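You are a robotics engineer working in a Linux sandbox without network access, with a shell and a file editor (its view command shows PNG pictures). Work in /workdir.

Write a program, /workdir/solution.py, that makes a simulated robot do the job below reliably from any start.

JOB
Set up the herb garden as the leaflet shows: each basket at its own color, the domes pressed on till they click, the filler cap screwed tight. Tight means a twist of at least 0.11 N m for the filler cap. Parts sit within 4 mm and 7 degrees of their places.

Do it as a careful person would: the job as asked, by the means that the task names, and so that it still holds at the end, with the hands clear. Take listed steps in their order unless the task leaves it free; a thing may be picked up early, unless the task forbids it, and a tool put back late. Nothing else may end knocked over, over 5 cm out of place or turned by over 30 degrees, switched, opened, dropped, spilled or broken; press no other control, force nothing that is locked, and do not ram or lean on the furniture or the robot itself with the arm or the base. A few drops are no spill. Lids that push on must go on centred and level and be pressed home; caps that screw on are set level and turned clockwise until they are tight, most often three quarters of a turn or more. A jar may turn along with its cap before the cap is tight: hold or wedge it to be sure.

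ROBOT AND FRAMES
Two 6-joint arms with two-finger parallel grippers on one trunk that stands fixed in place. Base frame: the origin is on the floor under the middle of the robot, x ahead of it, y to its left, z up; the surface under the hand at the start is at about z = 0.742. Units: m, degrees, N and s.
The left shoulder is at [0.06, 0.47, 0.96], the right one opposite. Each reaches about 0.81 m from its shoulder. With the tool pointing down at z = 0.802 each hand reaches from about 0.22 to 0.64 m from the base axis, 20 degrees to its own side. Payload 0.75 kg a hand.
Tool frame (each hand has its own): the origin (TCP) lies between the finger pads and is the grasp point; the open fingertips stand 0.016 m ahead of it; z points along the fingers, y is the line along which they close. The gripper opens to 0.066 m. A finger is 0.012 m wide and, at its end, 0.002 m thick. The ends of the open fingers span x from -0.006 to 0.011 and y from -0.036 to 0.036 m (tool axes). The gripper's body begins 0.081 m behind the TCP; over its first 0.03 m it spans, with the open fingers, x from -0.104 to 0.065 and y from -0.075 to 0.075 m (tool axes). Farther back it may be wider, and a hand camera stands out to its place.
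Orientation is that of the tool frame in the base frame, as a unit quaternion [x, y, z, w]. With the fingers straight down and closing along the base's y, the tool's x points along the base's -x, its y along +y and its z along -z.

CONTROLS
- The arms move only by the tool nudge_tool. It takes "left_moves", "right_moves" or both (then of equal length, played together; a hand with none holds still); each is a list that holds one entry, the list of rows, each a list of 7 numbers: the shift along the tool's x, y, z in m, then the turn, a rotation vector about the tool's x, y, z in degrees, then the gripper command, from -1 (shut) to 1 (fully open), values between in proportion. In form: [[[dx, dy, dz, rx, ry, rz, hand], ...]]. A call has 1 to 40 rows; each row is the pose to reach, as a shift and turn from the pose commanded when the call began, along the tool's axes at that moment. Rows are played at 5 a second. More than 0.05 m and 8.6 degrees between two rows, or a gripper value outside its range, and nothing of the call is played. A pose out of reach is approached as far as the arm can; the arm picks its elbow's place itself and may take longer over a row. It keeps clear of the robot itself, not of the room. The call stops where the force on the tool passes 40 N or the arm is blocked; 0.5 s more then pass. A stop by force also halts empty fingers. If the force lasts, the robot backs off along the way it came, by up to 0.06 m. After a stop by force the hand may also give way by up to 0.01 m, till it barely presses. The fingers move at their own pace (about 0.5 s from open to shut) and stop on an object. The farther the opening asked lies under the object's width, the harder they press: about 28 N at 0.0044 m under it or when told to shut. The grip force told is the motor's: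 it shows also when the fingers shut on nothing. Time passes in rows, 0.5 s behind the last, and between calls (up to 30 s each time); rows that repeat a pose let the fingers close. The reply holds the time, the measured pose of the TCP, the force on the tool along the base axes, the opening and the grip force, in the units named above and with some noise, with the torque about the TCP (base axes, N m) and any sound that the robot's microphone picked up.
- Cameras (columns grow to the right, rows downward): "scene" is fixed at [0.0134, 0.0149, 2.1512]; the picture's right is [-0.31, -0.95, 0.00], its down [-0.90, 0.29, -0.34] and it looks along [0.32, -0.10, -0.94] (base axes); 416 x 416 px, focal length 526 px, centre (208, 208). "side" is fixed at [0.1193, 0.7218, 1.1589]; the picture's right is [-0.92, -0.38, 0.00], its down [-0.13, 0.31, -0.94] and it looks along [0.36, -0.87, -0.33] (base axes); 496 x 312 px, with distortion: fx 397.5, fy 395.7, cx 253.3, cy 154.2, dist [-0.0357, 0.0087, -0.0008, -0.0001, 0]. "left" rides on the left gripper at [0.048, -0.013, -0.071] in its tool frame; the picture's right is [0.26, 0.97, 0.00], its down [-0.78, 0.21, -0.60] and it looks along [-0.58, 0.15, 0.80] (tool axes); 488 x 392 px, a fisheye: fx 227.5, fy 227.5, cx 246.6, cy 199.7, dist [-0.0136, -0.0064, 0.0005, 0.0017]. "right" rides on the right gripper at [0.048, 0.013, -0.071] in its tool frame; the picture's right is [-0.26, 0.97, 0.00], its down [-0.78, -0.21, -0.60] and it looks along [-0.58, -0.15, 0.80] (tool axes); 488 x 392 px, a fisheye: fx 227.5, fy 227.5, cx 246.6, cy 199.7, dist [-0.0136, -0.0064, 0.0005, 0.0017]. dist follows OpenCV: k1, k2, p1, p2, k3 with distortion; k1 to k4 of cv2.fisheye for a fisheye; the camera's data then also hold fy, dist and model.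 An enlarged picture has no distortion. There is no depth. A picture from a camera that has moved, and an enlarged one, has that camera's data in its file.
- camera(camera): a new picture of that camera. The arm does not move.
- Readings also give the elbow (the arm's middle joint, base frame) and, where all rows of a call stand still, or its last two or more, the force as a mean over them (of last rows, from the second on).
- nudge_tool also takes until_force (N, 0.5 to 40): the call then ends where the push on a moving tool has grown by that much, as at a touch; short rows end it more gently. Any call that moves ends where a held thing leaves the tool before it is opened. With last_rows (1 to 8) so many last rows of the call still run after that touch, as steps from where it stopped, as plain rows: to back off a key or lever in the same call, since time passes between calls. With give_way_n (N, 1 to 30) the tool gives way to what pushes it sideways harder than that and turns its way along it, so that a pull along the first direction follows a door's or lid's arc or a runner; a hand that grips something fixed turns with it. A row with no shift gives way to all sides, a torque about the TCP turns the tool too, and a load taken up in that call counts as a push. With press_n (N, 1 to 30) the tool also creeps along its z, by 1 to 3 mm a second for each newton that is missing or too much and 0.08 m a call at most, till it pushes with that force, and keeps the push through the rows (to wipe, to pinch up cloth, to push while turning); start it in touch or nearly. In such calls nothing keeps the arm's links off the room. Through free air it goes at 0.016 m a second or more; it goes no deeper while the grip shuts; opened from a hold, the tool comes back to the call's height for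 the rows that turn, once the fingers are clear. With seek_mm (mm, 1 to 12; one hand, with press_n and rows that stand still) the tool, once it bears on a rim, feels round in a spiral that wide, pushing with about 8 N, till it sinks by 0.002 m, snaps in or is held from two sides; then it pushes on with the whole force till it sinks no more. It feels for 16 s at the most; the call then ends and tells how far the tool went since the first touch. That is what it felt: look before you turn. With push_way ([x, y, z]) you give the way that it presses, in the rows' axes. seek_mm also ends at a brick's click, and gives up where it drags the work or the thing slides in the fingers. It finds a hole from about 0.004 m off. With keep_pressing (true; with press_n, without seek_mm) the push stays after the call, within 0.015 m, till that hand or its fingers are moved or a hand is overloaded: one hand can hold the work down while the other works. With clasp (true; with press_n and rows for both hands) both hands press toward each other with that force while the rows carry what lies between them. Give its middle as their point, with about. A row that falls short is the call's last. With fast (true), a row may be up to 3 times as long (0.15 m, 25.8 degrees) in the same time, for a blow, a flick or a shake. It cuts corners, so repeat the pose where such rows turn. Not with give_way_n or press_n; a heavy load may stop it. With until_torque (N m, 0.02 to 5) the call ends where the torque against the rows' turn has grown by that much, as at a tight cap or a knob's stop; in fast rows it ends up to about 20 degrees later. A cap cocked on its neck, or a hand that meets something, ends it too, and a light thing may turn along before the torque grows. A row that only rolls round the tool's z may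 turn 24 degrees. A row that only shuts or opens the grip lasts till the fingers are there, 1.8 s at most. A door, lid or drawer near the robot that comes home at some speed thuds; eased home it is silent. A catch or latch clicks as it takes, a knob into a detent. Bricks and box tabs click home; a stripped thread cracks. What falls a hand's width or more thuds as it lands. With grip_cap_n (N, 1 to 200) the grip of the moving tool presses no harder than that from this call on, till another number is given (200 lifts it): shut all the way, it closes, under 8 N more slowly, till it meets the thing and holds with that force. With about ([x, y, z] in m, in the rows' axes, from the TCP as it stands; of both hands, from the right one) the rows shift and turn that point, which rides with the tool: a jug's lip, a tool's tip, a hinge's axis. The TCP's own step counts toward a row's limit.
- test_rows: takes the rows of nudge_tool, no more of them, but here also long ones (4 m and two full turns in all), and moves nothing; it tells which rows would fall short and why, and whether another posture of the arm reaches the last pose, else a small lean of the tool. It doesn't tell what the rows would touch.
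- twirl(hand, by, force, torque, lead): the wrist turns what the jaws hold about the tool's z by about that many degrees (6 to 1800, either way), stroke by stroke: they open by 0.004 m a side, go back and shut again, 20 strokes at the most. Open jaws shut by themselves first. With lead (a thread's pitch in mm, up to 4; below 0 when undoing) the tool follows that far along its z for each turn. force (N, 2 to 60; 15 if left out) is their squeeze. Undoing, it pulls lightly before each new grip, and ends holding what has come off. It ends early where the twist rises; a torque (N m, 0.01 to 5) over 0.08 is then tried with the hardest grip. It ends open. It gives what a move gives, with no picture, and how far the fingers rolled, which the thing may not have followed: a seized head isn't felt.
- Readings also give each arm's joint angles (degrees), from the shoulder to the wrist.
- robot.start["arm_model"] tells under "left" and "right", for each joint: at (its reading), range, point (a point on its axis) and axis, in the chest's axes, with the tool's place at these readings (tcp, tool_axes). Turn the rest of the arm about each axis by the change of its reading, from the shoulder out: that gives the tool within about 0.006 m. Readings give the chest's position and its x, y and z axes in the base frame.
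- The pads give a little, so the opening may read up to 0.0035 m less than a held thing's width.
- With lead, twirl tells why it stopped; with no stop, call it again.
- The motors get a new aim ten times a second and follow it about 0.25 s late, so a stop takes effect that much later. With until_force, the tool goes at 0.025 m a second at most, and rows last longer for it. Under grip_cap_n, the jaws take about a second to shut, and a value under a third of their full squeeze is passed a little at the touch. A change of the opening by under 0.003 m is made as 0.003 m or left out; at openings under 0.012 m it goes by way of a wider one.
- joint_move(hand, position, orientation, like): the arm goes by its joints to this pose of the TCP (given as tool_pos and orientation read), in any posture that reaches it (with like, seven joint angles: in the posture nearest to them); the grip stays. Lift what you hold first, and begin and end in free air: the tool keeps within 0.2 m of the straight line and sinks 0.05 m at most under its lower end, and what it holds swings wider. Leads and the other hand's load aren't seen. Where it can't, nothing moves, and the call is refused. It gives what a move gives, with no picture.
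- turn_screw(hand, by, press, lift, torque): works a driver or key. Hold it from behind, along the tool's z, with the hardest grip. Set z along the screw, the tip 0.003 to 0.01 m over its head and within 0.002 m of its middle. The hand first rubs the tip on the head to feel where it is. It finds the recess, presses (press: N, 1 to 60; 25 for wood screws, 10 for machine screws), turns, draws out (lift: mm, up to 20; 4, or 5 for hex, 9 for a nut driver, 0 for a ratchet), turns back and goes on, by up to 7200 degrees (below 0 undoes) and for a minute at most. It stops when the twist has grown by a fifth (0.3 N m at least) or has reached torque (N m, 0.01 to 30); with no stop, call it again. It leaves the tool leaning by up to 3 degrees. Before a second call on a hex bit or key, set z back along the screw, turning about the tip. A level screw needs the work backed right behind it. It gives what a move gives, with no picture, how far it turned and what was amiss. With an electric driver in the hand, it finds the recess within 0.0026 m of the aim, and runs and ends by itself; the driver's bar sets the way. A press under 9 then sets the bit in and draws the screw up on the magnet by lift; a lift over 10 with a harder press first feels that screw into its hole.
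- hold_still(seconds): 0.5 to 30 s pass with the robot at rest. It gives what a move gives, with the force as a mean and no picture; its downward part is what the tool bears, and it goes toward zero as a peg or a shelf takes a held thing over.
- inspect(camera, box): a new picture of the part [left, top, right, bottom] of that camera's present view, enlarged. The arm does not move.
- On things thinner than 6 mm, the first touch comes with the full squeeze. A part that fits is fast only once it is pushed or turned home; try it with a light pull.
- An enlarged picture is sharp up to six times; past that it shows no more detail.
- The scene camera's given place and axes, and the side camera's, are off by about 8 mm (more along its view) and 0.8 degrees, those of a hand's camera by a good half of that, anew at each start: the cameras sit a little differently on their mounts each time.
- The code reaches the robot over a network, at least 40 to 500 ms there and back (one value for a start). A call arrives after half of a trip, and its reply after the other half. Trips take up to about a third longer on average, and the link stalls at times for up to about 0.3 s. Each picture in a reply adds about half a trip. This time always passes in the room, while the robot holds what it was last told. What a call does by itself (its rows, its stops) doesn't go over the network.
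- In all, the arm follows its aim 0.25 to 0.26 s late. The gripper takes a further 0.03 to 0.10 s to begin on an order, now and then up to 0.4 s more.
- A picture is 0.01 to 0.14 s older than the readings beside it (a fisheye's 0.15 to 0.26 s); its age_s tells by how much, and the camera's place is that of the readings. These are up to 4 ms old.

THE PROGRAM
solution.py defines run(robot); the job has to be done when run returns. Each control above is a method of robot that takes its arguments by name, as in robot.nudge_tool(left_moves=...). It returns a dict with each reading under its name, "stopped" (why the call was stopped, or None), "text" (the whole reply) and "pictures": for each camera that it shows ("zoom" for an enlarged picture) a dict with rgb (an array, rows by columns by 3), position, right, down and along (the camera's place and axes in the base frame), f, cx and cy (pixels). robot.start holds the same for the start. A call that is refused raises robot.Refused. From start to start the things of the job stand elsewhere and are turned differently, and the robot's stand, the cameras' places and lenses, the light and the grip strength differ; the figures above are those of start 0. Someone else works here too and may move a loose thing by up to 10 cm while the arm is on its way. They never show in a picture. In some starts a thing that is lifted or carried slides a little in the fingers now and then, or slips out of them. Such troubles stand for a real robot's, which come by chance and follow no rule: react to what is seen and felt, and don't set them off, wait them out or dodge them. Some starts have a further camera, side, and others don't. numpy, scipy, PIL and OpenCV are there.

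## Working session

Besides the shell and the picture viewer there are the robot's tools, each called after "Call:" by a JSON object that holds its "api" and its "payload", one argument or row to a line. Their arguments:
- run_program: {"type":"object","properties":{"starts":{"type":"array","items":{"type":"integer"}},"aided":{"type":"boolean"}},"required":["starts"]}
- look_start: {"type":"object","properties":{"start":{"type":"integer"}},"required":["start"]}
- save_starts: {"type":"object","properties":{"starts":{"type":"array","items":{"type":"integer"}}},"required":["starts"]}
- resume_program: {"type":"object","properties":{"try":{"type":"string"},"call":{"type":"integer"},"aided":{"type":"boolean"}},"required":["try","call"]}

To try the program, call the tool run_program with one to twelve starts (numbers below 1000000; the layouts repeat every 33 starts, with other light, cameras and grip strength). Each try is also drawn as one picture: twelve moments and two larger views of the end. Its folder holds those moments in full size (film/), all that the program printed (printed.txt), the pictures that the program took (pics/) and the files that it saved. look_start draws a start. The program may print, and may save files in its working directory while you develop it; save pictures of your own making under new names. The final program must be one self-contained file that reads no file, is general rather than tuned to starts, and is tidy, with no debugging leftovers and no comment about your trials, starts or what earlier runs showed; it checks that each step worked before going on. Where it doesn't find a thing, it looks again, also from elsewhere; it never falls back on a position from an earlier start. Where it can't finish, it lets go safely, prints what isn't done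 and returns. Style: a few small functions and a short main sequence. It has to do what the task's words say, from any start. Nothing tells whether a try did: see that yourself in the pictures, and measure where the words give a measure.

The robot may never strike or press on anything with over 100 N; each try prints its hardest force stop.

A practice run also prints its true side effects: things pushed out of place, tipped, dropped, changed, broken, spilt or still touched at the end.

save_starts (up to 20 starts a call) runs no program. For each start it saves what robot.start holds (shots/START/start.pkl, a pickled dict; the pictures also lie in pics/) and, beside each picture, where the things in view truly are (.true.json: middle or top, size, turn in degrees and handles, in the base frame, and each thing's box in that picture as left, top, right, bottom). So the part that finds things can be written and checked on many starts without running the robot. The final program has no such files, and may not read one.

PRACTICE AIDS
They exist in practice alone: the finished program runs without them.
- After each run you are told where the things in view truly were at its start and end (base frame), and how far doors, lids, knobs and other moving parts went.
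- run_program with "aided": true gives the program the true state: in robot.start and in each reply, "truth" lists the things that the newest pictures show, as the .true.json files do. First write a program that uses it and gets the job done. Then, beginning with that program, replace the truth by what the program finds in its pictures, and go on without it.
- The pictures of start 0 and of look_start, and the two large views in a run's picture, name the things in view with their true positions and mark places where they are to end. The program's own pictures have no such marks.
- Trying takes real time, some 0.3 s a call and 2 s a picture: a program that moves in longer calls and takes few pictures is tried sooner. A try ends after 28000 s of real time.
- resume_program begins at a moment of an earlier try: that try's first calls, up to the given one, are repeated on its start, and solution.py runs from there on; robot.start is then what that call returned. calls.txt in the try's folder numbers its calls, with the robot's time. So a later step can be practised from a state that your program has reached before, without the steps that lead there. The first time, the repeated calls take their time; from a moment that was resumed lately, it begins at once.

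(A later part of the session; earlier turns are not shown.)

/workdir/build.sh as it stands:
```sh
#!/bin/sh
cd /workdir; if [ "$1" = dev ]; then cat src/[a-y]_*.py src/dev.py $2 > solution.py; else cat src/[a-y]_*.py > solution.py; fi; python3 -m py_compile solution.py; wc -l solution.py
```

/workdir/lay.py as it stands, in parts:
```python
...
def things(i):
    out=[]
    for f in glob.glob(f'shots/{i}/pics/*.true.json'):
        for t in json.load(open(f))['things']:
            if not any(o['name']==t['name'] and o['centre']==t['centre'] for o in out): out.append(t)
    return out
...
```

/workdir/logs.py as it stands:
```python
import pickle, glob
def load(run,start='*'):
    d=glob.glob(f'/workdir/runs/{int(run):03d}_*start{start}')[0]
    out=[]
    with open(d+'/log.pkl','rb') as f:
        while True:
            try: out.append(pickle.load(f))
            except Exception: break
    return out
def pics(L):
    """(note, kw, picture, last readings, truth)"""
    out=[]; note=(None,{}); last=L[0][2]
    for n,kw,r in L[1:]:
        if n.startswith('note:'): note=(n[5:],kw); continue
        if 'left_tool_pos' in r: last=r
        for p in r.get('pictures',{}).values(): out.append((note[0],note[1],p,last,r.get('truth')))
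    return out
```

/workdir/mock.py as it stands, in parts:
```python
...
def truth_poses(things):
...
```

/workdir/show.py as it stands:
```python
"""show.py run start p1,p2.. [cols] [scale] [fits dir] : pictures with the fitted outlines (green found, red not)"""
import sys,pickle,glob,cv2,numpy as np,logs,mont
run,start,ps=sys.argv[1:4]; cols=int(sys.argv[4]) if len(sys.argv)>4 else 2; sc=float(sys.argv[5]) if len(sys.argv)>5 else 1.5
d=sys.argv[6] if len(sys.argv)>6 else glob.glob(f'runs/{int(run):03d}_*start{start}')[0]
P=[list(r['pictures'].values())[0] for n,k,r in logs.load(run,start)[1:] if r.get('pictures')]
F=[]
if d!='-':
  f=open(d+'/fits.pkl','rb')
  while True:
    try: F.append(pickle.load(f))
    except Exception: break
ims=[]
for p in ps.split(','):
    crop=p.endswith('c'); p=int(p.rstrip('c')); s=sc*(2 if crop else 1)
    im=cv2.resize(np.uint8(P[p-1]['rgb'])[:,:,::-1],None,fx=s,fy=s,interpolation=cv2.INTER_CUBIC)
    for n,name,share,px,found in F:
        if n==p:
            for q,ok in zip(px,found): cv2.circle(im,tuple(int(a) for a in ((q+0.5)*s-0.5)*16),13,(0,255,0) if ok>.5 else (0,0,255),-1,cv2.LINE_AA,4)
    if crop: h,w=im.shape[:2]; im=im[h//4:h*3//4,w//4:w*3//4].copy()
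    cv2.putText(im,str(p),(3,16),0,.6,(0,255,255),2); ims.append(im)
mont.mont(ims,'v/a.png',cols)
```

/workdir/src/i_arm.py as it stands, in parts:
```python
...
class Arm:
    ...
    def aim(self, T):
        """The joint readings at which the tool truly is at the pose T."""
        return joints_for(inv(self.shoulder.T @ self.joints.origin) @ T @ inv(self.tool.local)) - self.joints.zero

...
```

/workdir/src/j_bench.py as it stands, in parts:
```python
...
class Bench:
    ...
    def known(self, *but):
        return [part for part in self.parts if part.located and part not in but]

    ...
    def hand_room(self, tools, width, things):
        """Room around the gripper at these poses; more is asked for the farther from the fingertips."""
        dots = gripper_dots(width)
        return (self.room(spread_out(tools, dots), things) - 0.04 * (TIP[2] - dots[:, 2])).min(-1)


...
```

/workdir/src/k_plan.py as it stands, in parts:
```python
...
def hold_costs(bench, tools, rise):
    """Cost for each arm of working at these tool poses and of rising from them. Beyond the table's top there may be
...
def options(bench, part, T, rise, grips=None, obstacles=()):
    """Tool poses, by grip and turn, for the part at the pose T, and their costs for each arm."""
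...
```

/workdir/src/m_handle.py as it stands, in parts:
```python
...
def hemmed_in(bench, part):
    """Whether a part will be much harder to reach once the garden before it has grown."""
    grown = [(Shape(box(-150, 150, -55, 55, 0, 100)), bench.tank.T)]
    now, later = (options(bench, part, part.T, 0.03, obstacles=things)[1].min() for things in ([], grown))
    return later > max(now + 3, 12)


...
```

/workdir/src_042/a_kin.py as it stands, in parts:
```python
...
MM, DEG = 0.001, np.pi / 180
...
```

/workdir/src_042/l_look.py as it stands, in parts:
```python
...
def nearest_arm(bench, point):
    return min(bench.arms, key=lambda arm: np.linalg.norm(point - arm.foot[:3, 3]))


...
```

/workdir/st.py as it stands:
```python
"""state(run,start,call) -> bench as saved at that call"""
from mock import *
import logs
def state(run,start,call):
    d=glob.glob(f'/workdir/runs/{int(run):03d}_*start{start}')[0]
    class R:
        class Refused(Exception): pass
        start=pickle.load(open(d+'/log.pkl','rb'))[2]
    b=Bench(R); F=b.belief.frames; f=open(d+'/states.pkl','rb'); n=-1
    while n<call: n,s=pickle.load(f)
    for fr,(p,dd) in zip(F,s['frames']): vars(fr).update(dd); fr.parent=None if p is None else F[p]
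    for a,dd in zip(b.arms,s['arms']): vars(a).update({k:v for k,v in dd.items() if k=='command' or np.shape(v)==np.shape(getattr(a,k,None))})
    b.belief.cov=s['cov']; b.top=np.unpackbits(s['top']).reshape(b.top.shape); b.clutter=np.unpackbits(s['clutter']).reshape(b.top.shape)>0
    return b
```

```bash
cd /workdir && cat mock_patch.py | cut -c1-220
```

```text
Bench.orient=lambda s,v,p: True
Bench.observe=lambda s,v,p: True
EXTRA=pickle.load(open('/workdir/extra.pkl','rb'))
def _survey(b,views,parts,wary=True):
    parts=[p for p in parts if not p.located]
    if not parts: return
    rng=np.random.default_rng(LAYOUT); b.table.local=pose(TR['tank'][0][2,3]*Z); E=EXTRA[LAYOUT]; b.top=ndimage.shift(np.unpackbits(E['top']).reshape(b.top.shape),SHIFT[:2,3]/CELL,order=0)
    t=TR['tank'][0]; TR['leaflet']=list(E['leaflet']) or [pose(t[:3,3]+(.19,0,0),-Z*np.pi/2)]; TR['dome']=[T for T in E['dome'] if LAYOUT!=11 or T[0,3]<.68]
    for p in parts:
        if TR.get(p.name): T=SHIFT@TR[p.name].pop()
        else:
            while True:
                T=SHIFT@pose((rng.uniform(.25,.55),rng.uniform(0,.45),t[2,3]))
                if has_room(b,p,T) and all(has_room(b,p,T@pose(d)) for d in .02*np.array([X,-X,Y,-Y])): break
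        p.attach(b.table,1,1,T)
Bench.find=_survey; Bench.map_table=lambda b,v:0; Bench.survey=lambda b,p:b.find(0,p)
label_colours=lambda b:('green','yellow','blue','purple','orange')
_plan=plan
def plan(b,p,g):
    t=time.time(); r=_plan(b,p,g); R.stop_w[r[0].name]=r[1].width; T=p.T@r[2]; a=np.arctan2(-T[2,0],-T[2,2])/DEG
    if os.environ.get('V') or (p.name=='deck' and r[3] is not None): print('%s %s%.0f%s'%(p.name[:4],r[0].name[0].upper(),a,'' if r[3] is None else ' STOP%.2f'%r[3][2,3]),end='|')
    return r
def find_again(b,p,s=None): s and p.attach(s.holder,1,1,s.T); b.link.clicks=1
def free_hands(b): [setattr(a,'load',None) for a in b.arms]
_bs=best_stroke
def best_stroke(b,c):
    r=_bs(b,c); T=c.T@r[1][0]; print('STROKE %s%.0f x%d'%(r[0].name[0].upper(),np.arctan2(-T[2,0],-T[2,2])/DEG,15*len(r[1])-15),end='|'); return r
_tc=stroke
def stroke(a,c,h,s): f=_tc(a,c,h,s); c.local[2,3]=max(c.local[2,3]-(len(h)-1)*MM/8,.0107); return f+[True]*2*int(c.local[2,3]<.0108)
_line=Arm.line
def line(a,T,push=None):
    _line(a,T,push)
    if push and push>10: a.link.clicks=1
Arm.line=line
_travel=travel
def travel(b,arm,goal):
    play=Arm.play
    def g(a,c):
        q0=a.joints.read; play(a,c); P=finely(np.vstack([q0,c-c[-1]+a.joints.read])); r=way_room(b,a,np.vstack([q0,P]))
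        if r.min()<min(r[0]-3*MM,r[-1]-3*MM,8*MM): print('NEAR',a.load and a.load.name,np.int32(np.r_[r[0],r.min(),r[-1]]/MM),'%d/%d'%(r.argmin(),len(r)),end='|')
    Arm.play=g
    try:
        try: _travel(b,arm,goal)
        finally: Arm.play=play
    except Trouble as t:
        if os.environ.get('DBG'):
            print('\nNOWAY',arm.name,arm.tool.T[:3,3],arm.joints.read/DEG,goal[:3,3],arm.aim(goal)/DEG,'load',arm.load and arm.load.name, 'room',way_room(b,arm,[arm.joints.read,arm.aim(goal)])/MM)
            for h in (0,.03,.06,.1,.15,.2,.3): print(h,arm.aim(arm.above(goal,h))/DEG,arm.aim(arm.above(arm.tool.T,h))/DEG)
        raise
_fetch=fetch
def fetch(b,p):
    print('FETCH',p.name,end='|'); R.stop_w={k:p.kind.grips[0].width for k in R.stop_w}; return _fetch(b,p)
```

```bash
cd /workdir; rm -rf src_048; cp -r src src_048; ./build.sh dev; df -h . | tail -1
```

```text
2163 solution.py
/dev/vda        252G   33G   49G  40% /
```

Call:
{"api": "run_program", "payload": {
  "starts": [117,118,119,120,121,122,123,124,125,126,127,128]
}}

```text
start 117: the program ran to its end; ended at 672 s after 434 calls; force stops 0; side effects: none; picture: runs/048_start117/film.png
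truly, at the start (base frame, m): herb garden tank middle [0.556, -0.159, 0.766], turned -87.0 degrees; garden pump middle [0.422, -0.586, 0.756], turned 61.0 degrees; herb garden deck middle [0.354, 0.094, 0.748], turned -87.0 degrees; green pod basket middle [0.437, -0.319, 0.758], turned 51.0 degrees; peat sponge middle [0.695, -0.248, 0.761], turned -84.0 degrees; yellow pod basket middle [0.388, -0.148, 0.758], turned 153.0 degrees; peat sponge middle [0.684, -0.083, 0.761], turned -72.0 degrees; blue pod basket middle [0.337, -0.358, 0.758], turned 4.0 degrees; peat sponge middle [0.409, -0.236, 0.761], turned 23.0 degrees; purple pod basket middle [0.34, -0.298, 0.758], turned -94.0 degrees; peat sponge middle [0.478, -0.564, 0.761], turned -108.0 degrees; orange pod basket middle [0.347, -0.219, 0.758], turned -96.0 degrees; peat sponge middle [0.457, -0.454, 0.761], turned -153.0 degrees; lamp post middle [0.447, -0.514, 0.741], turned -90.0 degrees; grow lamp middle [0.629, -0.489, 0.748], turned 82.0 degrees; filler cap middle [0.49, -0.401, 0.741], turned -105.0 degrees
truly, at the end (base frame, m): herb garden tank middle [0.556, -0.16, 0.766], turned -89.0 degrees; garden pump middle [0.566, -0.091, 0.762], turned 91.0 degrees; herb garden deck middle [0.544, -0.16, 0.808], turned -89.0 degrees; green pod basket middle [0.53, -0.046, 0.793], turned 143.0 degrees; peat sponge middle [0.695, -0.248, 0.761], turned -84.0 degrees; yellow pod basket middle [0.531, -0.103, 0.793], turned 139.0 degrees; peat sponge middle [0.684, -0.083, 0.761], turned -72.0 degrees; blue pod basket middle [0.532, -0.16, 0.793], turned -70.0 degrees; peat sponge middle [0.409, -0.236, 0.761], turned 23.0 degrees; purple pod basket middle [0.534, -0.217, 0.793], turned -92.0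 degrees; peat sponge middle [0.478, -0.564, 0.761], turned -108.0 degrees; orange pod basket middle [0.534, -0.275, 0.793], turned -110.0 degrees; peat sponge middle [0.457, -0.454, 0.761], turned -153.0 degrees; lamp post middle [0.447, -0.514, 0.741], turned -90.0 degrees; grow lamp middle [0.629, -0.489, 0.748], turned 82.0 degrees; filler cap middle [0.579, -0.259, 0.812], turned 1.0 degrees
sponge: it is not where it was
sponge: it is not where it was
sponge: it is not where it was
sponge: it is not where it was
sponge: it is not where it was
sponge: it is not where it was
sponge: it is not where it was
sponge: it is not where it was
sponge: it is not where it was
sponge: it is not where it was
sponge: it is not where it was
sponge: it is not where it was
Stopped, as the sponge could not be fitted. Not done: lamp, post, sponge, sponge, sponge, sponge, sponge, dome, dome, dome, dome, dome

start 118: the program ran to its end; ended at 1190 s after 679 calls; force stops 0; side effects: none; picture: runs/048_start118/film.png
truly, at the start (base frame, m): herb garden tank middle [0.477, -0.127, 0.781], turned -83.0 degrees; garden pump middle [0.398, -0.545, 0.771], turned 40.0 degrees; herb garden deck middle [0.281, 0.238, 0.764], turned -98.0 degrees; green pod basket middle [0.272, -0.341, 0.773], turned -114.0 degrees; peat sponge middle [0.396, -0.338, 0.776], turned 172.0 degrees; yellow pod basket middle [0.252, -0.041, 0.773], turned -178.0 degrees; peat sponge middle [0.306, -0.189, 0.776], turned -1.0 degrees; blue pod basket middle [0.253, -0.428, 0.773], turned 136.0 degrees; peat sponge middle [0.321, -0.244, 0.776], turned -37.0 degrees; purple pod basket middle [0.241, -0.222, 0.773], turned -130.0 degrees; peat sponge middle [0.336, -0.068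, 0.776], turned -96.0 degrees; orange pod basket middle [0.254, -0.145, 0.773], turned 172.0 degrees; peat sponge middle [0.381, -0.484, 0.776], turned 161.0 degrees; lamp post middle [0.246, -0.515, 0.756], turned -99.0 degrees; grow lamp middle [0.508, -0.465, 0.764], turned -90.0 degrees; filler cap middle [0.375, -0.405, 0.757], turned 83.0 degrees
truly, at the end (base frame, m): herb garden tank middle [0.477, -0.127, 0.781], turned -82.0 degrees; garden pump middle [0.479, -0.057, 0.777], turned -83.0 degrees; herb garden deck middle [0.466, -0.13, 0.824], turned -82.0 degrees; green pod basket middle [0.439, -0.019, 0.808], turned 118.0 degrees; peat sponge middle [0.462, -0.187, 0.814], turned 178.0 degrees; yellow pod basket middle [0.445, -0.076, 0.808], turned 137.0 degrees; peat sponge middle [0.446, -0.076, 0.814], turned -44.0 degrees; blue pod basket middle [0.454, -0.13, 0.808], turned 153.0 degrees; peat sponge middle [0.455, -0.13, 0.814], turned -50.0 degrees; purple pod basket middle [0.462, -0.186, 0.808], turned -105.0 degrees; peat sponge middle [0.439, -0.019, 0.814], turned -88.0 degrees; orange pod basket middle [0.468, -0.244, 0.808], turned 152.0 degrees; peat sponge middle [0.469, -0.244, 0.814], turned -174.0 degrees; lamp post middle [0.53, -0.121, 0.858], turned -82.0 degrees; grow lamp middle [0.482, -0.127, 0.925], turned -82.0 degrees; filler cap middle [0.512, -0.224, 0.828], turned 91.0 degrees

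start 119: the program ran to its end; ended at 1138 s after 679 calls; force stops 0; side effects: none; picture: runs/048_start119/film.png
truly, at the start (base frame, m): herb garden tank middle [0.46, 0.03, 0.763], turned -82.0 degrees; garden pump middle [0.455, -0.19, 0.753], turned -64.0 degrees; herb garden deck middle [0.248, 0.217, 0.746], turned -74.0 degrees; green pod basket middle [0.416, -0.307, 0.755], turned -111.0 degrees; peat sponge middle [0.404, -0.195, 0.758], turned -37.0 degrees; yellow pod basket middle [0.267, 0.004, 0.755], turned 19.0 degrees; peat sponge middle [0.547, -0.148, 0.758], turned -107.0 degrees; blue pod basket middle [0.346, -0.193, 0.755], turned -88.0 degrees; peat sponge middle [0.283, -0.21, 0.758], turned 153.0 degrees; purple pod basket middle [0.263, -0.121, 0.755], turned -71.0 degrees; peat sponge middle [0.329, -0.117, 0.758], turned -167.0 degrees; orange pod basket middle [0.342, -0.045, 0.755], turned 179.0 degrees; peat sponge middle [0.59, -0.134, 0.758], turned -83.0 degrees; lamp post middle [0.367, -0.391, 0.738], turned -88.0 degrees; grow lamp middle [0.664, -0.299, 0.746], turned -73.0 degrees; filler cap middle [0.536, -0.261, 0.739], turned -104.0 degrees
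truly, at the end (base frame, m): herb garden tank middle [0.459, 0.03, 0.763], turned -81.0 degrees; herb garden deck middle [0.448, 0.027, 0.806], turned -81.0 degrees; green pod basket middle [0.42, 0.138, 0.79], turned -162.0 degrees; peat sponge middle [0.444, -0.031, 0.796], turned -60.0 degrees; yellow pod basket middle [0.429, 0.082, 0.79], turned 27.0 degrees; peat sponge middle [0.437, 0.026, 0.796], turned -112.0 degrees; blue pod basket middle [0.437, 0.026, 0.79], turned -3.0 degrees; peat sponge middle [0.455, -0.087, 0.796], turned 157.0 degrees; purple pod basket middle [0.444, -0.032, 0.79], turned -126.0 degrees; peat sponge middle [0.419, 0.138, 0.796], turned -103.0 degrees; orange pod basket middle [0.455, -0.087, 0.79], turned -179.0 degrees; peat sponge middle [0.43, 0.082, 0.796], turned -29.0 degrees; lamp post middle [0.512, 0.039, 0.841], turned -81.0 degrees; grow lamp middle [0.465, 0.031, 0.908], turned -81.0 degrees; filler cap middle [0.496, -0.066, 0.81], turned -96.0 degrees; pod dome middle [0.429, 0.082, 0.821], turned -140.0 degrees

start 120: the program ran to its end; ended at 1355 s after 784 calls; force stops 0; side effects: none; picture: runs/048_start120/film.png
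truly, at the start (base frame, m): herb garden tank middle [0.529, -0.058, 0.77], turned -89.0 degrees; garden pump middle [0.291, -0.459, 0.76], turned -173.0 degrees; herb garden deck middle [0.364, 0.251, 0.752], turned -85.0 degrees; green pod basket middle [0.297, -0.233, 0.762], turned -83.0 degrees; peat sponge middle [0.419, -0.033, 0.765], turned -36.0 degrees; yellow pod basket middle [0.351, 0.021, 0.762], turned -7.0 degrees; peat sponge middle [0.546, 0.187, 0.765], turned 165.0 degrees; blue pod basket middle [0.31, -0.333, 0.762], turned -34.0 degrees; peat sponge middle [0.646, -0.216, 0.765], turned 40.0 degrees; purple pod basket middle [0.328, -0.168, 0.762], turned -104.0 degrees; peat sponge middle [0.435, -0.356, 0.765], turned 175.0 degrees; orange pod basket middle [0.29, -0.08, 0.762], turned -100.0 degrees; peat sponge middle [0.644, -0.166, 0.765], turned -40.0 degrees; lamp post middle [0.377, -0.406, 0.745], turned -86.0 degrees; grow lamp middle [0.576, -0.388, 0.752], turned -88.0 degrees; filler cap middle [0.387, -0.235, 0.745], turned -138.0 degrees
truly, at the end (base frame, m): herb garden tank middle [0.523, -0.061, 0.77], turned -91.0 degrees; garden pump middle [0.535, 0.01, 0.766], turned 90.0 degrees; herb garden deck middle [0.512, -0.059, 0.812], turned -91.0 degrees; green pod basket middle [0.502, 0.055, 0.797], turned -167.0 degrees; peat sponge middle [0.5, -0.002, 0.803], turned -23.0 degrees; yellow pod basket middle [0.5, -0.003, 0.797], turned -26.0 degrees; peat sponge middle [0.502, 0.054, 0.803], turned 155.0 degrees; blue pod basket middle [0.5, -0.059, 0.797], turned 132.0 degrees; peat sponge middle [0.498, -0.116, 0.803], turned 62.0 degrees; purple pod basket middle [0.498, -0.116, 0.797], turned -144.0 degrees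; peat sponge middle [0.498, -0.173, 0.803], turned -160.0 degrees; orange pod basket middle [0.498, -0.172, 0.797], turned -110.0 degrees; peat sponge middle [0.501, -0.058, 0.803], turned -9.0 degrees; lamp post middle [0.577, -0.062, 0.847], turned 89.0 degrees; grow lamp middle [0.529, -0.061, 0.914], turned -91.0 degrees; filler cap middle [0.544, -0.16, 0.816], turned 145.0 degrees
green basket: it is not where it was
green basket: it does not show in its place
orange basket: it is not between the fingers

start 121: the program ran to its end; ended at 1603 s after 770 calls; force stops 1, the hardest at 40 N; side effects: none; picture: runs/048_start121/film.png
truly, at the start (base frame, m): herb garden tank middle [0.512, -0.155, 0.776], turned -84.0 degrees; garden pump middle [0.467, -0.362, 0.766], turned -52.0 degrees; herb garden deck middle [0.331, 0.095, 0.759], turned -84.0 degrees; green pod basket middle [0.334, -0.369, 0.768], turned 173.0 degrees; peat sponge middle [0.575, -0.352, 0.771], turned -88.0 degrees; yellow pod basket middle [0.31, -0.113, 0.768], turned -98.0 degrees; peat sponge middle [0.389, -0.471, 0.771], turned -83.0 degrees; blue pod basket middle [0.293, -0.458, 0.768], turned -43.0 degrees; peat sponge middle [0.621, 0.049, 0.771], turned 72.0 degrees; purple pod basket middle [0.306, -0.285, 0.768], turned -79.0 degrees; peat sponge middle [0.401, -0.178, 0.771], turned -164.0 degrees; orange pod basket middle [0.381, -0.102, 0.768], turned -116.0 degrees; peat sponge middle [0.396, -0.225, 0.771], turned 48.0 degrees; lamp post middle [0.382, -0.564, 0.751], turned -102.0 degrees; grow lamp middle [0.642, -0.479, 0.759], turned 174.0 degrees; filler cap middle [0.464, -0.428, 0.752], turned 16.0 degrees
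truly, at the end (base frame, m): herb garden tank middle [0.512, -0.156, 0.776], turned -85.0 degrees; garden pump middle [0.517, -0.085, 0.772], turned 96.0 degrees; herb garden deck middle [0.501, -0.157, 0.819], turned -85.0 degrees; green pod basket middle [0.478, -0.045, 0.803], turned 29.0 degrees; peat sponge middle [0.495, -0.216, 0.809], turned -67.0 degrees; yellow pod basket middle [0.484, -0.102, 0.803], turned -121.0 degrees; peat sponge middle [0.499, -0.272, 0.809], turned -68.0 degrees; blue pod basket middle [0.49, -0.158, 0.803], turned -13.0 degrees; peat sponge middle [0.479, -0.046, 0.809], turned 85.0 degrees; purple pod basket middle [0.495, -0.216, 0.803], turned -89.0 degrees; peat sponge middle [0.483, -0.102, 0.809], turned 170.0 degrees; orange pod basket middle [0.499, -0.272, 0.803], turned -128.0 degrees; peat sponge middle [0.489, -0.159, 0.809], turned 57.0 degrees; lamp post middle [0.565, -0.151, 0.853], turned 95.0 degrees; grow lamp middle [0.517, -0.156, 0.92], turned -85.0 degrees; filler cap middle [0.543, -0.254, 0.823], turned 35.0 degrees
pump: it is not where it was
filler cap: stopped in row 6 (right hand): the force on the tool passed its limit at 40 N (the readings are from after the stop); the commanded pose is now the measured one
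sponge: it does not show in its place

start 122: the program ran to its end; ended at 1336 s after 686 calls; force stops 0; side effects: none; picture: runs/048_start122/film.png
truly, at the start (base frame, m): herb garden tank middle [0.447, -0.083, 0.774], turned -82.0 degrees; garden pump middle [0.351, -0.522, 0.764], turned 154.0 degrees; herb garden deck middle [0.251, 0.113, 0.756], turned -79.0 degrees; green pod basket middle [0.311, -0.303, 0.766], turned -65.0 degrees; peat sponge middle [0.565, 0.152, 0.769], turned -76.0 degrees; yellow pod basket middle [0.319, -0.091, 0.766], turned -149.0 degrees; peat sponge middle [0.469, 0.13, 0.769], turned 78.0 degrees; blue pod basket middle [0.288, -0.377, 0.766], turned -149.0 degrees; peat sponge middle [0.55, -0.014, 0.769], turned 112.0 degrees; purple pod basket middle [0.294, -0.23, 0.766], turned 63.0 degrees; peat sponge middle [0.377, -0.297, 0.769], turned -107.0 degrees; orange pod basket middle [0.233, -0.131, 0.766], turned -76.0 degrees; peat sponge middle [0.35, -0.378, 0.769], turned 114.0 degrees; lamp post middle [0.371, -0.462, 0.749], turned -82.0 degrees; grow lamp middle [0.603, -0.396, 0.757], turned -169.0 degrees; filler cap middle [0.41, -0.381, 0.749], turned 44.0 degrees
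truly, at the end (base frame, m): herb garden tank middle [0.445, -0.083, 0.774], turned -81.0 degrees; garden pump middle [0.445, -0.011, 0.77], turned -82.0 degrees; herb garden deck middle [0.434, -0.085, 0.816], turned -81.0 degrees; green pod basket middle [0.404, 0.026, 0.801], turned 153.0 degrees; peat sponge middle [0.405, 0.026, 0.807], turned -98.0 degrees; yellow pod basket middle [0.414, -0.03, 0.801], turned -156.0 degrees; peat sponge middle [0.415, -0.03, 0.807], turned 99.0 degrees; blue pod basket middle [0.423, -0.086, 0.801], turned -125.0 degrees; peat sponge middle [0.423, -0.085, 0.807], turned 56.0 degrees; purple pod basket middle [0.431, -0.143, 0.801], turned 61.0 degrees; peat sponge middle [0.432, -0.143, 0.807], turned -92.0 degrees; orange pod basket middle [0.44, -0.198, 0.801], turned -35.0 degrees; peat sponge middle [0.44, -0.199, 0.807], turned 147.0 degrees; lamp post middle [0.497, -0.074, 0.851], turned 99.0 degrees; grow lamp middle [0.45, -0.081, 0.918], turned -81.0 degrees; filler cap middle [0.482, -0.179, 0.821], turned 68.0 degrees
dome: it is not where it was

start 123: the program ran to its end; ended at 1144 s after 683 calls; force stops 0; side effects: none; picture: runs/048_start123/film.png
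truly, at the start (base frame, m): herb garden tank middle [0.448, -0.107, 0.781], turned -91.0 degrees; garden pump middle [0.413, -0.552, 0.771], turned 104.0 degrees; herb garden deck middle [0.313, 0.241, 0.763], turned 92.0 degrees; green pod basket middle [0.24, -0.307, 0.773], turned -88.0 degrees; peat sponge middle [0.563, -0.036, 0.776], turned -177.0 degrees; yellow pod basket middle [0.324, 0.011, 0.773], turned 52.0 degrees; peat sponge middle [0.334, -0.19, 0.776], turned 105.0 degrees; blue pod basket middle [0.234, -0.381, 0.773], turned 154.0 degrees; peat sponge middle [0.582, -0.094, 0.776], turned 151.0 degrees; purple pod basket middle [0.335, -0.296, 0.773], turned -87.0 degrees; peat sponge middle [0.561, -0.209, 0.776], turned -74.0 degrees; orange pod basket middle [0.29, -0.112, 0.773], turned -128.0 degrees; peat sponge middle [0.295, -0.395, 0.776], turned 59.0 degrees; lamp post middle [0.291, -0.529, 0.756], turned -113.0 degrees; grow lamp middle [0.573, -0.455, 0.763], turned 121.0 degrees; filler cap middle [0.411, -0.482, 0.756], turned 5.0 degrees
truly, at the end (base frame, m): herb garden tank middle [0.448, -0.107, 0.781], turned -91.0 degrees; garden pump middle [0.461, -0.037, 0.777], turned -91.0 degrees; herb garden deck middle [0.436, -0.106, 0.823], turned -91.0 degrees; green pod basket middle [0.424, 0.008, 0.808], turned 90.0 degrees; peat sponge middle [0.425, 0.007, 0.814], turned -119.0 degrees; yellow pod basket middle [0.424, -0.049, 0.808], turned 59.0 degrees; peat sponge middle [0.425, -0.105, 0.814], turned 148.0 degrees; blue pod basket middle [0.425, -0.105, 0.808], turned -163.0 degrees; peat sponge middle [0.424, -0.049, 0.814], turned 165.0 degrees; purple pod basket middle [0.424, -0.162, 0.808], turned -71.0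 degrees; peat sponge middle [0.424, -0.162, 0.814], turned -30.0 degrees; orange pod basket middle [0.422, -0.219, 0.808], turned -156.0 degrees; peat sponge middle [0.422, -0.22, 0.814], turned 76.0 degrees; lamp post middle [0.501, -0.107, 0.858], turned 89.0 degrees; grow lamp middle [0.453, -0.107, 0.925], turned -91.0 degrees; filler cap middle [0.468, -0.207, 0.827], turned 34.0 degrees

start 124: the program ran to its end; ended at 1298 s after 722 calls; force stops 0; side effects: none; picture: runs/048_start124/film.png
truly, at the start (base frame, m): herb garden tank middle [0.491, -0.022, 0.764], turned -111.0 degrees; garden pump middle [0.41, -0.229, 0.754], turned 126.0 degrees; herb garden deck middle [0.291, 0.264, 0.746], turned 93.0 degrees; green pod basket middle [0.345, -0.294, 0.756], turned -82.0 degrees; peat sponge middle [0.271, -0.266, 0.759], turned 44.0 degrees; yellow pod basket middle [0.243, 0.014, 0.756], turned -86.0 degrees; peat sponge middle [0.322, -0.028, 0.759], turned -89.0 degrees; blue pod basket middle [0.259, -0.346, 0.756], turned -6.0 degrees; peat sponge middle [0.32, -0.11, 0.759], turned -95.0 degrees; purple pod basket middle [0.258, -0.154, 0.756], turned 144.0 degrees; peat sponge middle [0.297, 0.037, 0.759], turned 11.0 degrees; orange pod basket middle [0.244, -0.085, 0.756], turned -91.0 degrees; peat sponge middle [0.248, 0.075, 0.759], turned 32.0 degrees; lamp post middle [0.36, -0.438, 0.739], turned -68.0 degrees; grow lamp middle [0.535, -0.372, 0.746], turned -93.0 degrees; filler cap middle [0.424, -0.326, 0.739], turned -80.0 degrees
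truly, at the end (base frame, m): herb garden tank middle [0.49, -0.022, 0.764], turned -111.0 degrees; garden pump middle [0.527, 0.039, 0.76], turned 70.0 degrees; herb garden deck middle [0.48, -0.017, 0.806], turned -111.0 degrees; green pod basket middle [0.509, 0.094, 0.791], turned -84.0 degrees; peat sponge middle [0.43, -0.119, 0.797], turned 39.0 degrees; yellow pod basket middle [0.49, 0.039, 0.791], turned 17.0 degrees; peat sponge middle [0.467, -0.013, 0.797], turned -105.0 degrees; blue pod basket middle [0.468, -0.013, 0.791], turned -84.0 degrees; peat sponge middle [0.449, -0.067, 0.797], turned -103.0 degrees; purple pod basket middle [0.449, -0.066, 0.791], turned -149.0 degrees; peat sponge middle [0.49, 0.039, 0.797], turned 98.0 degrees; orange pod basket middle [0.429, -0.119, 0.791], turned -71.0 degrees; peat sponge middle [0.51, 0.094, 0.797], turned 85.0 degrees; lamp post middle [0.54, -0.041, 0.841], turned -111.0 degrees; grow lamp middle [0.496, -0.024, 0.908], turned -111.0 degrees; filler cap middle [0.475, -0.122, 0.81], turned -57.0 degrees

start 125: the program ran to its end; ended at 1268 s after 772 calls; force stops 0; side effects: none; picture: runs/048_start125/film.png
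truly, at the start (base frame, m): herb garden tank middle [0.45, -0.072, 0.776], turned -80.0 degrees; garden pump middle [0.495, -0.262, 0.766], turned 20.0 degrees; herb garden deck middle [0.24, 0.14, 0.758], turned -78.0 degrees; green pod basket middle [0.278, -0.288, 0.768], turned -77.0 degrees; peat sponge middle [0.549, 0.131, 0.771], turned -68.0 degrees; yellow pod basket middle [0.287, -0.067, 0.768], turned -61.0 degrees; peat sponge middle [0.469, 0.139, 0.771], turned -47.0 degrees; blue pod basket middle [0.387, -0.384, 0.768], turned 99.0 degrees; peat sponge middle [0.561, 0.015, 0.771], turned -159.0 degrees; purple pod basket middle [0.363, -0.202, 0.768], turned -85.0 degrees; peat sponge middle [0.309, -0.422, 0.771], turned -99.0 degrees; orange pod basket middle [0.271, -0.227, 0.768], turned -76.0 degrees; peat sponge middle [0.401, -0.286, 0.771], turned -49.0 degrees; lamp post middle [0.387, -0.501, 0.751], turned -92.0 degrees; grow lamp middle [0.671, -0.414, 0.758], turned -148.0 degrees; filler cap middle [0.475, -0.376, 0.751], turned -83.0 degrees
truly, at the end (base frame, m): herb garden tank middle [0.449, -0.072, 0.776], turned -80.0 degrees; garden pump middle [0.448, -0.001, 0.772], turned -79.0 degrees; herb garden deck middle [0.436, -0.075, 0.818], turned -80.0 degrees; green pod basket middle [0.403, 0.036, 0.803], turned -138.0 degrees; peat sponge middle [0.413, -0.023, 0.809], turned -89.0 degrees; yellow pod basket middle [0.414, -0.023, 0.803], turned -68.0 degrees; peat sponge middle [0.404, 0.035, 0.809], turned -25.0 degrees; blue pod basket middle [0.425, -0.079, 0.803], turned 122.0 degrees; peat sponge middle [0.424, -0.079, 0.809], turned -166.0 degrees; purple pod basket middle [0.434, -0.133, 0.803], turned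 -64.0 degrees; peat sponge middle [0.443, -0.19, 0.809], turned -70.0 degrees; orange pod basket middle [0.444, -0.189, 0.803], turned -76.0 degrees; peat sponge middle [0.434, -0.133, 0.809], turned -55.0 degrees; lamp post middle [0.502, -0.063, 0.853], turned -80.0 degrees; grow lamp middle [0.455, -0.071, 0.92], turned -80.0 degrees; filler cap middle [0.487, -0.168, 0.822], turned -59.0 degrees
lamp: it is not between the fingers

start 126: the program ran to its end; ended at 1398 s after 690 calls; force stops 0; side effects: none; picture: runs/048_start126/film.png
truly, at the start (base frame, m): herb garden tank middle [0.47, -0.074, 0.767], turned -79.0 degrees; garden pump middle [0.585, -0.079, 0.757], turned 176.0 degrees; herb garden deck middle [0.24, 0.162, 0.749], turned -85.0 degrees; green pod basket middle [0.292, -0.306, 0.759], turned -166.0 degrees; peat sponge middle [0.448, 0.146, 0.762], turned 2.0 degrees; yellow pod basket middle [0.324, -0.058, 0.759], turned 42.0 degrees; peat sponge middle [0.389, -0.165, 0.762], turned -86.0 degrees; blue pod basket middle [0.359, -0.412, 0.759], turned 99.0 degrees; peat sponge middle [0.463, -0.264, 0.762], turned -4.0 degrees; purple pod basket middle [0.348, -0.222, 0.759], turned -74.0 degrees; peat sponge middle [0.407, -0.277, 0.762], turned -66.0 degrees; orange pod basket middle [0.279, -0.198, 0.759], turned -60.0 degrees; peat sponge middle [0.599, -0.188, 0.762], turned 49.0 degrees; lamp post middle [0.464, -0.497, 0.742], turned -69.0 degrees; grow lamp middle [0.612, -0.385, 0.749], turned -81.0 degrees; filler cap middle [0.483, -0.382, 0.742], turned 148.0 degrees
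truly, at the end (base frame, m): herb garden tank middle [0.469, -0.075, 0.767], turned -80.0 degrees; garden pump middle [0.468, -0.003, 0.763], turned 101.0 degrees; herb garden deck middle [0.457, -0.076, 0.809], turned -79.0 degrees; green pod basket middle [0.425, 0.034, 0.794], turned 131.0 degrees; peat sponge middle [0.426, 0.034, 0.8], turned -7.0 degrees; yellow pod basket middle [0.436, -0.022, 0.794], turned 40.0 degrees; peat sponge middle [0.436, -0.022, 0.8], turned -57.0 degrees; blue pod basket middle [0.445, -0.079, 0.794], turned 72.0 degrees; peat sponge middle [0.457, -0.133, 0.8], turned -77.0 degrees; purple pod basket middle [0.457, -0.133, 0.794], turned -81.0 degrees; peat sponge middle [0.467, -0.188, 0.8], turned -68.0 degrees; orange pod basket middle [0.467, -0.188, 0.794], turned -62.0 degrees; peat sponge middle [0.446, -0.079, 0.8], turned 69.0 degrees; lamp post middle [0.522, -0.065, 0.844], turned -80.0 degrees; grow lamp middle [0.474, -0.074, 0.911], turned -80.0 degrees; filler cap middle [0.508, -0.168, 0.813], turned 175.0 degrees

start 127: the program ran to its end; ended at 1329 s after 760 calls; force stops 0; side effects: none; picture: runs/048_start127/film.png
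truly, at the start (base frame, m): herb garden tank middle [0.507, -0.07, 0.768], turned 115.0 degrees; garden pump middle [0.375, -0.339, 0.758], turned 154.0 degrees; herb garden deck middle [0.245, 0.152, 0.751], turned -80.0 degrees; green pod basket middle [0.301, -0.303, 0.76], turned -86.0 degrees; peat sponge middle [0.479, -0.27, 0.763], turned -80.0 degrees; yellow pod basket middle [0.313, -0.046, 0.76], turned -102.0 degrees; peat sponge middle [0.328, -0.133, 0.763], turned 22.0 degrees; blue pod basket middle [0.291, -0.378, 0.76], turned -78.0 degrees; peat sponge middle [0.342, -0.2, 0.763], turned -65.0 degrees; purple pod basket middle [0.275, -0.23, 0.76], turned 42.0 degrees; peat sponge middle [0.372, -0.122, 0.763], turned 155.0 degrees; orange pod basket middle [0.274, -0.14, 0.76], turned -86.0 degrees; peat sponge middle [0.437, -0.31, 0.763], turned 85.0 degrees; lamp post middle [0.444, -0.489, 0.743], turned -63.0 degrees; grow lamp middle [0.631, -0.372, 0.751], turned 121.0 degrees; filler cap middle [0.48, -0.394, 0.744], turned -70.0 degrees
truly, at the end (base frame, m): herb garden tank middle [0.505, -0.068, 0.768], turned 115.0 degrees; garden pump middle [0.525, -0.137, 0.764], turned 115.0 degrees; herb garden deck middle [0.516, -0.063, 0.811], turned 115.0 degrees; green pod basket middle [0.574, -0.161, 0.795], turned 72.0 degrees; peat sponge middle [0.551, -0.109, 0.801], turned -134.0 degrees; yellow pod basket middle [0.551, -0.109, 0.795], turned -171.0 degrees; peat sponge middle [0.501, -0.005, 0.801], turned -177.0 degrees; blue pod basket middle [0.526, -0.059, 0.795], turned 112.0 degrees; peat sponge middle [0.526, -0.06, 0.801], turned -130.0 degrees; purple pod basket middle [0.501, -0.006, 0.795], turned -156.0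 degrees; peat sponge middle [0.479, 0.045, 0.801], turned 170.0 degrees; orange pod basket middle [0.479, 0.045, 0.795], turned -82.0 degrees; peat sponge middle [0.575, -0.161, 0.801], turned -97.0 degrees; lamp post middle [0.457, -0.09, 0.846], turned -65.0 degrees; grow lamp middle [0.5, -0.069, 0.913], turned 115.0 degrees; filler cap middle [0.443, 0.013, 0.815], turned -91.0 degrees
deck: stopped in row 6 (left hand): the held thing left the tool; the commanded pose is now the measured one
dome: it is not where it was
post: it is not where it was

start 128: the program ran to its end; ended at 1264 s after 658 calls; force stops 0; side effects: none; picture: runs/048_start128/film.png
truly, at the start (base frame, m): herb garden tank middle [0.475, 0.028, 0.781], turned -90.0 degrees; garden pump middle [0.389, -0.3, 0.771], turned 14.0 degrees; herb garden deck middle [0.317, 0.291, 0.764], turned -95.0 degrees; green pod basket middle [0.324, -0.172, 0.773], turned -173.0 degrees; peat sponge middle [0.482, 0.399, 0.776], turned 106.0 degrees; yellow pod basket middle [0.35, -0.02, 0.773], turned -91.0 degrees; peat sponge middle [0.509, 0.244, 0.776], turned -141.0 degrees; blue pod basket middle [0.264, -0.326, 0.773], turned -178.0 degrees; peat sponge middle [0.298, -0.082, 0.776], turned -38.0 degrees; purple pod basket middle [0.245, -0.136, 0.773], turned -92.0 degrees; peat sponge middle [0.602, -0.042, 0.776], turned -8.0 degrees; orange pod basket middle [0.317, 0.068, 0.773], turned -81.0 degrees; peat sponge middle [0.331, -0.301, 0.776], turned 133.0 degrees; lamp post middle [0.3, -0.381, 0.756], turned -97.0 degrees; grow lamp middle [0.519, -0.291, 0.764], turned -87.0 degrees; filler cap middle [0.32, -0.231, 0.757], turned -176.0 degrees
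truly, at the end (base frame, m): herb garden tank middle [0.473, 0.029, 0.781], turned -89.0 degrees; garden pump middle [0.484, 0.098, 0.777], turned 91.0 degrees; herb garden deck middle [0.462, 0.027, 0.824], turned -89.0 degrees; green pod basket middle [0.45, 0.141, 0.808], turned -126.0 degrees; peat sponge middle [0.451, 0.141, 0.814], turned 91.0 degrees; yellow pod basket middle [0.45, 0.083, 0.808], turned -80.0 degrees; peat sponge middle [0.451, 0.083, 0.814], turned -128.0 degrees; blue pod basket middle [0.45, 0.028, 0.808], turned 5.0 degrees; peat sponge middle [0.45, -0.03, 0.814], turned -54.0 degrees; purple pod basket middle [0.449, -0.031, 0.808], turned -63.0 degrees; peat sponge middle [0.45, 0.029, 0.814], turned -39.0 degrees; orange pod basket middle [0.452, -0.086, 0.808], turned -98.0 degrees; peat sponge middle [0.452, -0.086, 0.814], turned -154.0 degrees; lamp post middle [0.527, 0.029, 0.859], turned -89.0 degrees; grow lamp middle [0.479, 0.029, 0.926], turned -89.0 degrees; filler cap middle [0.496, -0.072, 0.828], turned 110.0 degrees
```

```bash
cd /workdir; grep -n "TROUBLE" runs/048_start117/dev.txt | head -3; n=$(grep -n -m1 TROUBLE runs/048_start117/dev.txt | cut -d: -f1); sed -n "$((n-6)),$((n+26))p" runs/048_start117/dev.txt | cut -c1-170; grep -i "found\|sponge" runs/048_start117/dev.txt | head -24 | cut -c1-170
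```

```text
639: 310  592 p121 TROUBLE it is not where it was
645: 324  601 p132 TROUBLE it is not where it was
650: 335  601 p143 TROUBLE it is not where it was
 310  592 p121    fit right orange basket 0.97 102 m 1.56 [ 0.3 -0.1 -0.   0.2 -0.5 -0. ]
 310  592 p121    fit right purple basket 0.86 59 m 1.27 [ 0.1  0.   0.  -0.   0.   0. ]
 310  592 p121    fit right yellow basket 0.77 90 m 1.18 [ 0.   0.1  0.  -0.   0.  -0. ]
 310  592 p121    fit right filler cap 1.00 62 m 1.28 [ 0.1  0.1 -0.1 -0.   0.   0. ]
 310  592 p121 PLACED orange basket [ 0.5 -0.3  0.3  0.  -0.   0.1]
 310  592 p121 STEP sponge
 310  592 p121 TROUBLE it is not where it was
 313  601 p121    travel right [ 0.21 -0.58  1.08] miss [ 0.5  -0.12 -0.83] q [-37. -33. 116.   1.  97.  -1.]
 315  601 p123    fit scene tank 1.00 110 m 1.69 [-0.6  0.6 -0.2  0.  -0.1 -0.1]
 315  601 p123    fit scene deck 0.93 224 m 1.96 [-0.2 -0.   0.5  0.   0.  -0.1]
 324  601 p132    fit scene sponge 1.00 76 m 1.39 [ 0.8  0.6  0.   0.  -0.1  0. ]
 324  601 p132 FOUND sponge table [ 0.69 -0.08  0.76] [-0.  0.  1.]
 324  601 p132 TROUBLE it is not where it was
 326  601 p134    fit scene tank 1.00 110 m 1.69 [-0.4  0.5 -0.3  0.  -0.  -0.1]
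 326  601 p134    fit scene deck 0.93 224 m 1.96 [-0.1 -0.1  0.4  0.   0.  -0.1]
 335  601 p143    fit scene sponge 1.00 76 m 1.39 [ 0.6  0.6  0.   0.  -0.1  0. ]
 335  601 p143 FOUND sponge table [ 0.69 -0.08  0.76] [-0.  0.  1.]
 335  601 p143 TROUBLE it is not where it was
 337  601 p145    fit scene tank 1.00 110 m 1.69 [-0.3  0.4 -0.3  0.  -0.  -0.1]
 337  601 p145    fit scene deck 0.93 224 m 1.96 [-0.1 -0.1  0.4  0.   0.  -0.1]
 346  601 p154    fit scene sponge 1.00 76 m 1.40 [ 0.7  0.6  0.   0.  -0.1  0. ]
 346  601 p154 FOUND sponge table [ 0.69 -0.08  0.76] [-0.  0.  1.]
 346  601 p154 TROUBLE it is not where it was
 348  601 p156    fit scene tank 1.00 110 m 1.70 [-0.3  0.4 -0.4  0.  -0.  -0.1]
 348  601 p156    fit scene deck 0.92 224 m 1.96 [-0.  -0.1  0.3  0.   0.  -0. ]
 357  601 p165    fit scene sponge 1.00 76 m 1.39 [ 0.5  0.5  0.   0.  -0.1  0. ]
 357  601 p165 FOUND sponge table [ 0.69 -0.08  0.76] [-0.  0.  1.]
 357  601 p165 TROUBLE it is not where it was
 359  601 p167    fit scene tank 1.00 110 m 1.70 [-0.3  0.4 -0.4  0.  -0.  -0.1]
 359  601 p167    fit scene deck 0.91 224 m 1.96 [-0.  -0.1  0.3  0.   0.  -0. ]
 368  601 p176    fit scene sponge 1.00 76 m 1.39 [ 0.7  0.6  0.   0.  -0.1  0. ]
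 368  601 p176 FOUND sponge table [ 0.69 -0.08  0.76] [-0.  0.  1.]
 368  601 p176 TROUBLE it is not where it was
  15   14 p9    fit scene sponge 1.00 76 m 1.38 [ 4.  -5.4  2.2 -0.1 -0.2 -0.1]
  15   14 p9    fit scene sponge 0.98 76 m 1.36 [ 2.9 -6.6  3.1 -0.1 -0.2 -0.1]
  15   14 p9    fit scene sponge 1.00 75 m 1.36 [ 3.4 -6.2 -1.5  0.  -0.2 -0.1]
  15   14 p9    fit scene sponge 1.00 76 m 1.37 [  3.5 -10.1   0.1  -0.2  -0.2  -0.2]
  15   14 p9    fit scene sponge 1.00 76 m 1.37 [ 3.3 -8.3 -1.2 -0.1 -0.2 -0.1]
  23   42 p13    fit left sponge 0.98 76 m 1.36 [ 0.5 -0.8  0.  -0.   0.  -0. ]
  25   47 p14    fit left sponge 0.84 77 m 1.17 [ 0.9 -0.1 -0.  -0.  -0.  -0.1]
  28   60 p15    fit right sponge 0.98 77 m 1.29 [-0.2  0.1 -0.6  0.   0.  -0. ]
  28   60 p15    fit right sponge 1.00 17 m 0.45 [ 0.2 -0.5  0.2 -0.  -0.  -0. ]
  28   60 p15    fit right sponge 0.98 67 m 1.27 [-0.3  0.5 -0.  -0.1 -0.1 -0. ]
  28   60 p15    fit right sponge 1.00 21 m 0.71 [ 0.6 -0.1  0.  -0.   0.   0. ]
  30   65 p16    fit right sponge 0.96 76 m 1.38 [-0.2  0.3 -0.1  0.  -0.1  0. ]
  30   65 p16    fit right sponge 0.97 77 m 1.29 [ 1.  -0.4  0.1 -0.1  0.   0. ]
  30   65 p16    fit right sponge 0.96 77 m 1.34 [ 0.3 -0.  -0.1 -0.  -0.   0. ]
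  32   69 p17    fit right sponge 0.99 74 m 1.39 [-0.1  0.1 -0.1  0.   0.   0. ]
  32   69 p17    fit right sponge 0.99 77 m 1.36 [-0.1 -0.3 -0.  -0.  -0.  -0. ]
  32   69 p17    fit right sponge 0.98 77 m 1.36 [-0.  -0.1 -0.1 -0.1  0.  -0. ]
  34   73 p18    fit right sponge 0.73 68 m 0.89 [-0.4  0.  -0.5 -0.   0.   0. ]
  34   73 p18    fit right sponge 0.98 76 m 1.42 [-0.  -0.3 -0.  -0.  -0.   0. ]
  36   78 p19    fit right sponge 0.82 54 m 0.85 [-0.3 -0.1 -0.6 -0.   0.  -0. ]
  36   78 p19    fit right sponge 0.92 74 m 1.28 [-0.1  0.5 -0.1 -0.  -0.   0. ]
  36   78 p19    fit right sponge 0.99 45 m 1.33 [-0.   0.1  0.  -0.  -0.  -0. ]
 310  592 p121 STEP sponge
 324  601 p132    fit scene sponge 1.00 76 m 1.39 [ 0.8  0.6  0.   0.  -0.1  0. ]
```

```bash
cd /workdir && cat lay.py | head -20; ls shots | wc -l; cat > t.py <<'E'
from st import *
b=state(48,117,37)
for i in (18,51,84,117,150,183,2031):
    try: print(i, truth_poses(LAY.things(i))['tank'][0][:3,3])
    except Exception as e: print(i,'-')
print(b.tank.T[:3,3], b.table.T[2,3])
for p in b.sponges+b.domes:
    tools,c=options(b,p,p.T,.03)
    hc=hold_costs(b,tools,.03)
    print(p.name,p.T[:3,3].round(3),'%.3f'%np.hypot(*(p.middle-nearest_arm(b,p.middle).foot[:3,3])[:2]),c.min().round(1),hc.min().round(1),hemmed_in(b,p))
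    if np.isinf(c.min()):
        for a,g,k in zip(*np.where(np.isfinite(hc))):
            T=tools[g,k]; print('  ',a,g,k,round(np.arccos(-T[2,2])/DEG),hc[a,g,k].round(1),[(q.name,round(b.hand_room(T,.034,[(q.kind.shape,q.T)])/MM,1)) for q in b.known(p) if b.hand_room(T,.034,[(q.kind.shape,q.T)])<.01], (b.arms[a].aim(T)/DEG).round())
E
python3 t.py | head -50
```

```text
import json, glob, pickle, numpy as np
def things(i):
    out=[]
    for f in glob.glob(f'shots/{i}/pics/*.true.json'):
        for t in json.load(open(f))['things']:
            if not any(o['name']==t['name'] and o['centre']==t['centre'] for o in out): out.append(t)
    return out
if __name__=='__main__':
  for i in range(33):
    T=things(i)
    g=lambda n:[t for t in T if n in t['name']]
    s=pickle.load(open(f'shots/{i}/start.pkl','rb'))
    f=lambda t:'(%.2f %5.2f %4d)'%(t['centre'][0],t['centre'][1],t['yaw'])
    print('%2d'%i,len(T),'side' in s['pictures'],g('tank')[0]['foot_top_z'][0],'tank',f(g('tank')[0]),'deck',f(g('deck')[0]),'pump',f(g('pump')[0]),'post',f(g('post')[0]),g('post')[0]['foot_top_z'][1]-g('post')[0]['foot_top_z'][0]>0.019,'lamp',f(g('grow')[0]),'cap',f(g('cap')[0]))
  print(set(t['name']+str(t['size'])+str(t['tilt']) for i in range(33) for t in things(i)))
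93
18 [ 0.54 -0.16  0.74]
51 -
84 -
117 -
150 -
183 -
2031 [ 0.54 -0.16  0.74]
[ 0.55 -0.16  0.73] 0.7322331165035206
sponge [ 0.69 -0.08  0.73] 0.736 inf 10.5 False
   1 9 1 50 12.9 [('tank', np.float64(-5.1))] [ 36.  69.  40. -34.  29.  47.]
   1 9 2 50 11.1 [('tank', np.float64(-15.3))] [32. 66. 45. -4. 19.  7.]
   1 9 3 50 11.9 [('tank', np.float64(-13.7))] [ 28.  68.  42.  33.  26. -39.]
   1 15 2 45 10.5 [('tank', np.float64(-3.1))] [32. 67. 38. -2. 30.  5.]
   1 15 3 45 13.4 [('tank', np.float64(-3.1))] [ 28.  69.  34.  22.  35. -28.]
   1 16 1 50 11.7 [('tank', np.float64(-3.7))] [ 36.  67.  41. -35.  29.  48.]
   1 16 2 50 10.6 [('tank', np.float64(-11.9))] [32. 65. 47. -4. 19.  7.]
   1 16 3 50 11.0 [('tank', np.float64(-11.9))] [ 28.  66.  43.  34.  26. -40.]
   1 17 1 55 12.6 [('tank', np.float64(-4.0))] [ 36.  66.  47. -52.  23.  66.]
   1 17 3 55 12.7 [('tank', np.float64(-15.0))] [ 27.  65.  49.  52.  19. -59.]
   1 18 1 60 15.0 [('tank', np.float64(-4.3))] [ 37.  65.  52. -76.  20.  89.]
sponge [ 0.7  -0.25  0.73] 0.674 2.9 2.7 False
sponge [ 0.41 -0.24  0.73] 0.421 0.0 0.0 False
sponge [ 0.48 -0.57  0.73] 0.430 0.0 0.0 False
sponge [ 0.46 -0.46  0.73] 0.399 0.0 0.0 False
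dome [0.63 0.29 0.73] 0.597 0.6 0.4 False
dome [0.67 0.13 0.73] 0.701 5.2 5.0 False
dome [0.46 0.08 0.73] 0.561 0.3 0.2 False
dome [0.58 0.04 0.73] 0.678 3.3 3.0 False
dome [0.51 0.16 0.73] 0.549 0.1 0.0 False
```

```bash
cd /workdir && python3 shw.py 2 1.6 48:117:124r,125r 2>&1 | tail -2
```

```text
(no output)
```

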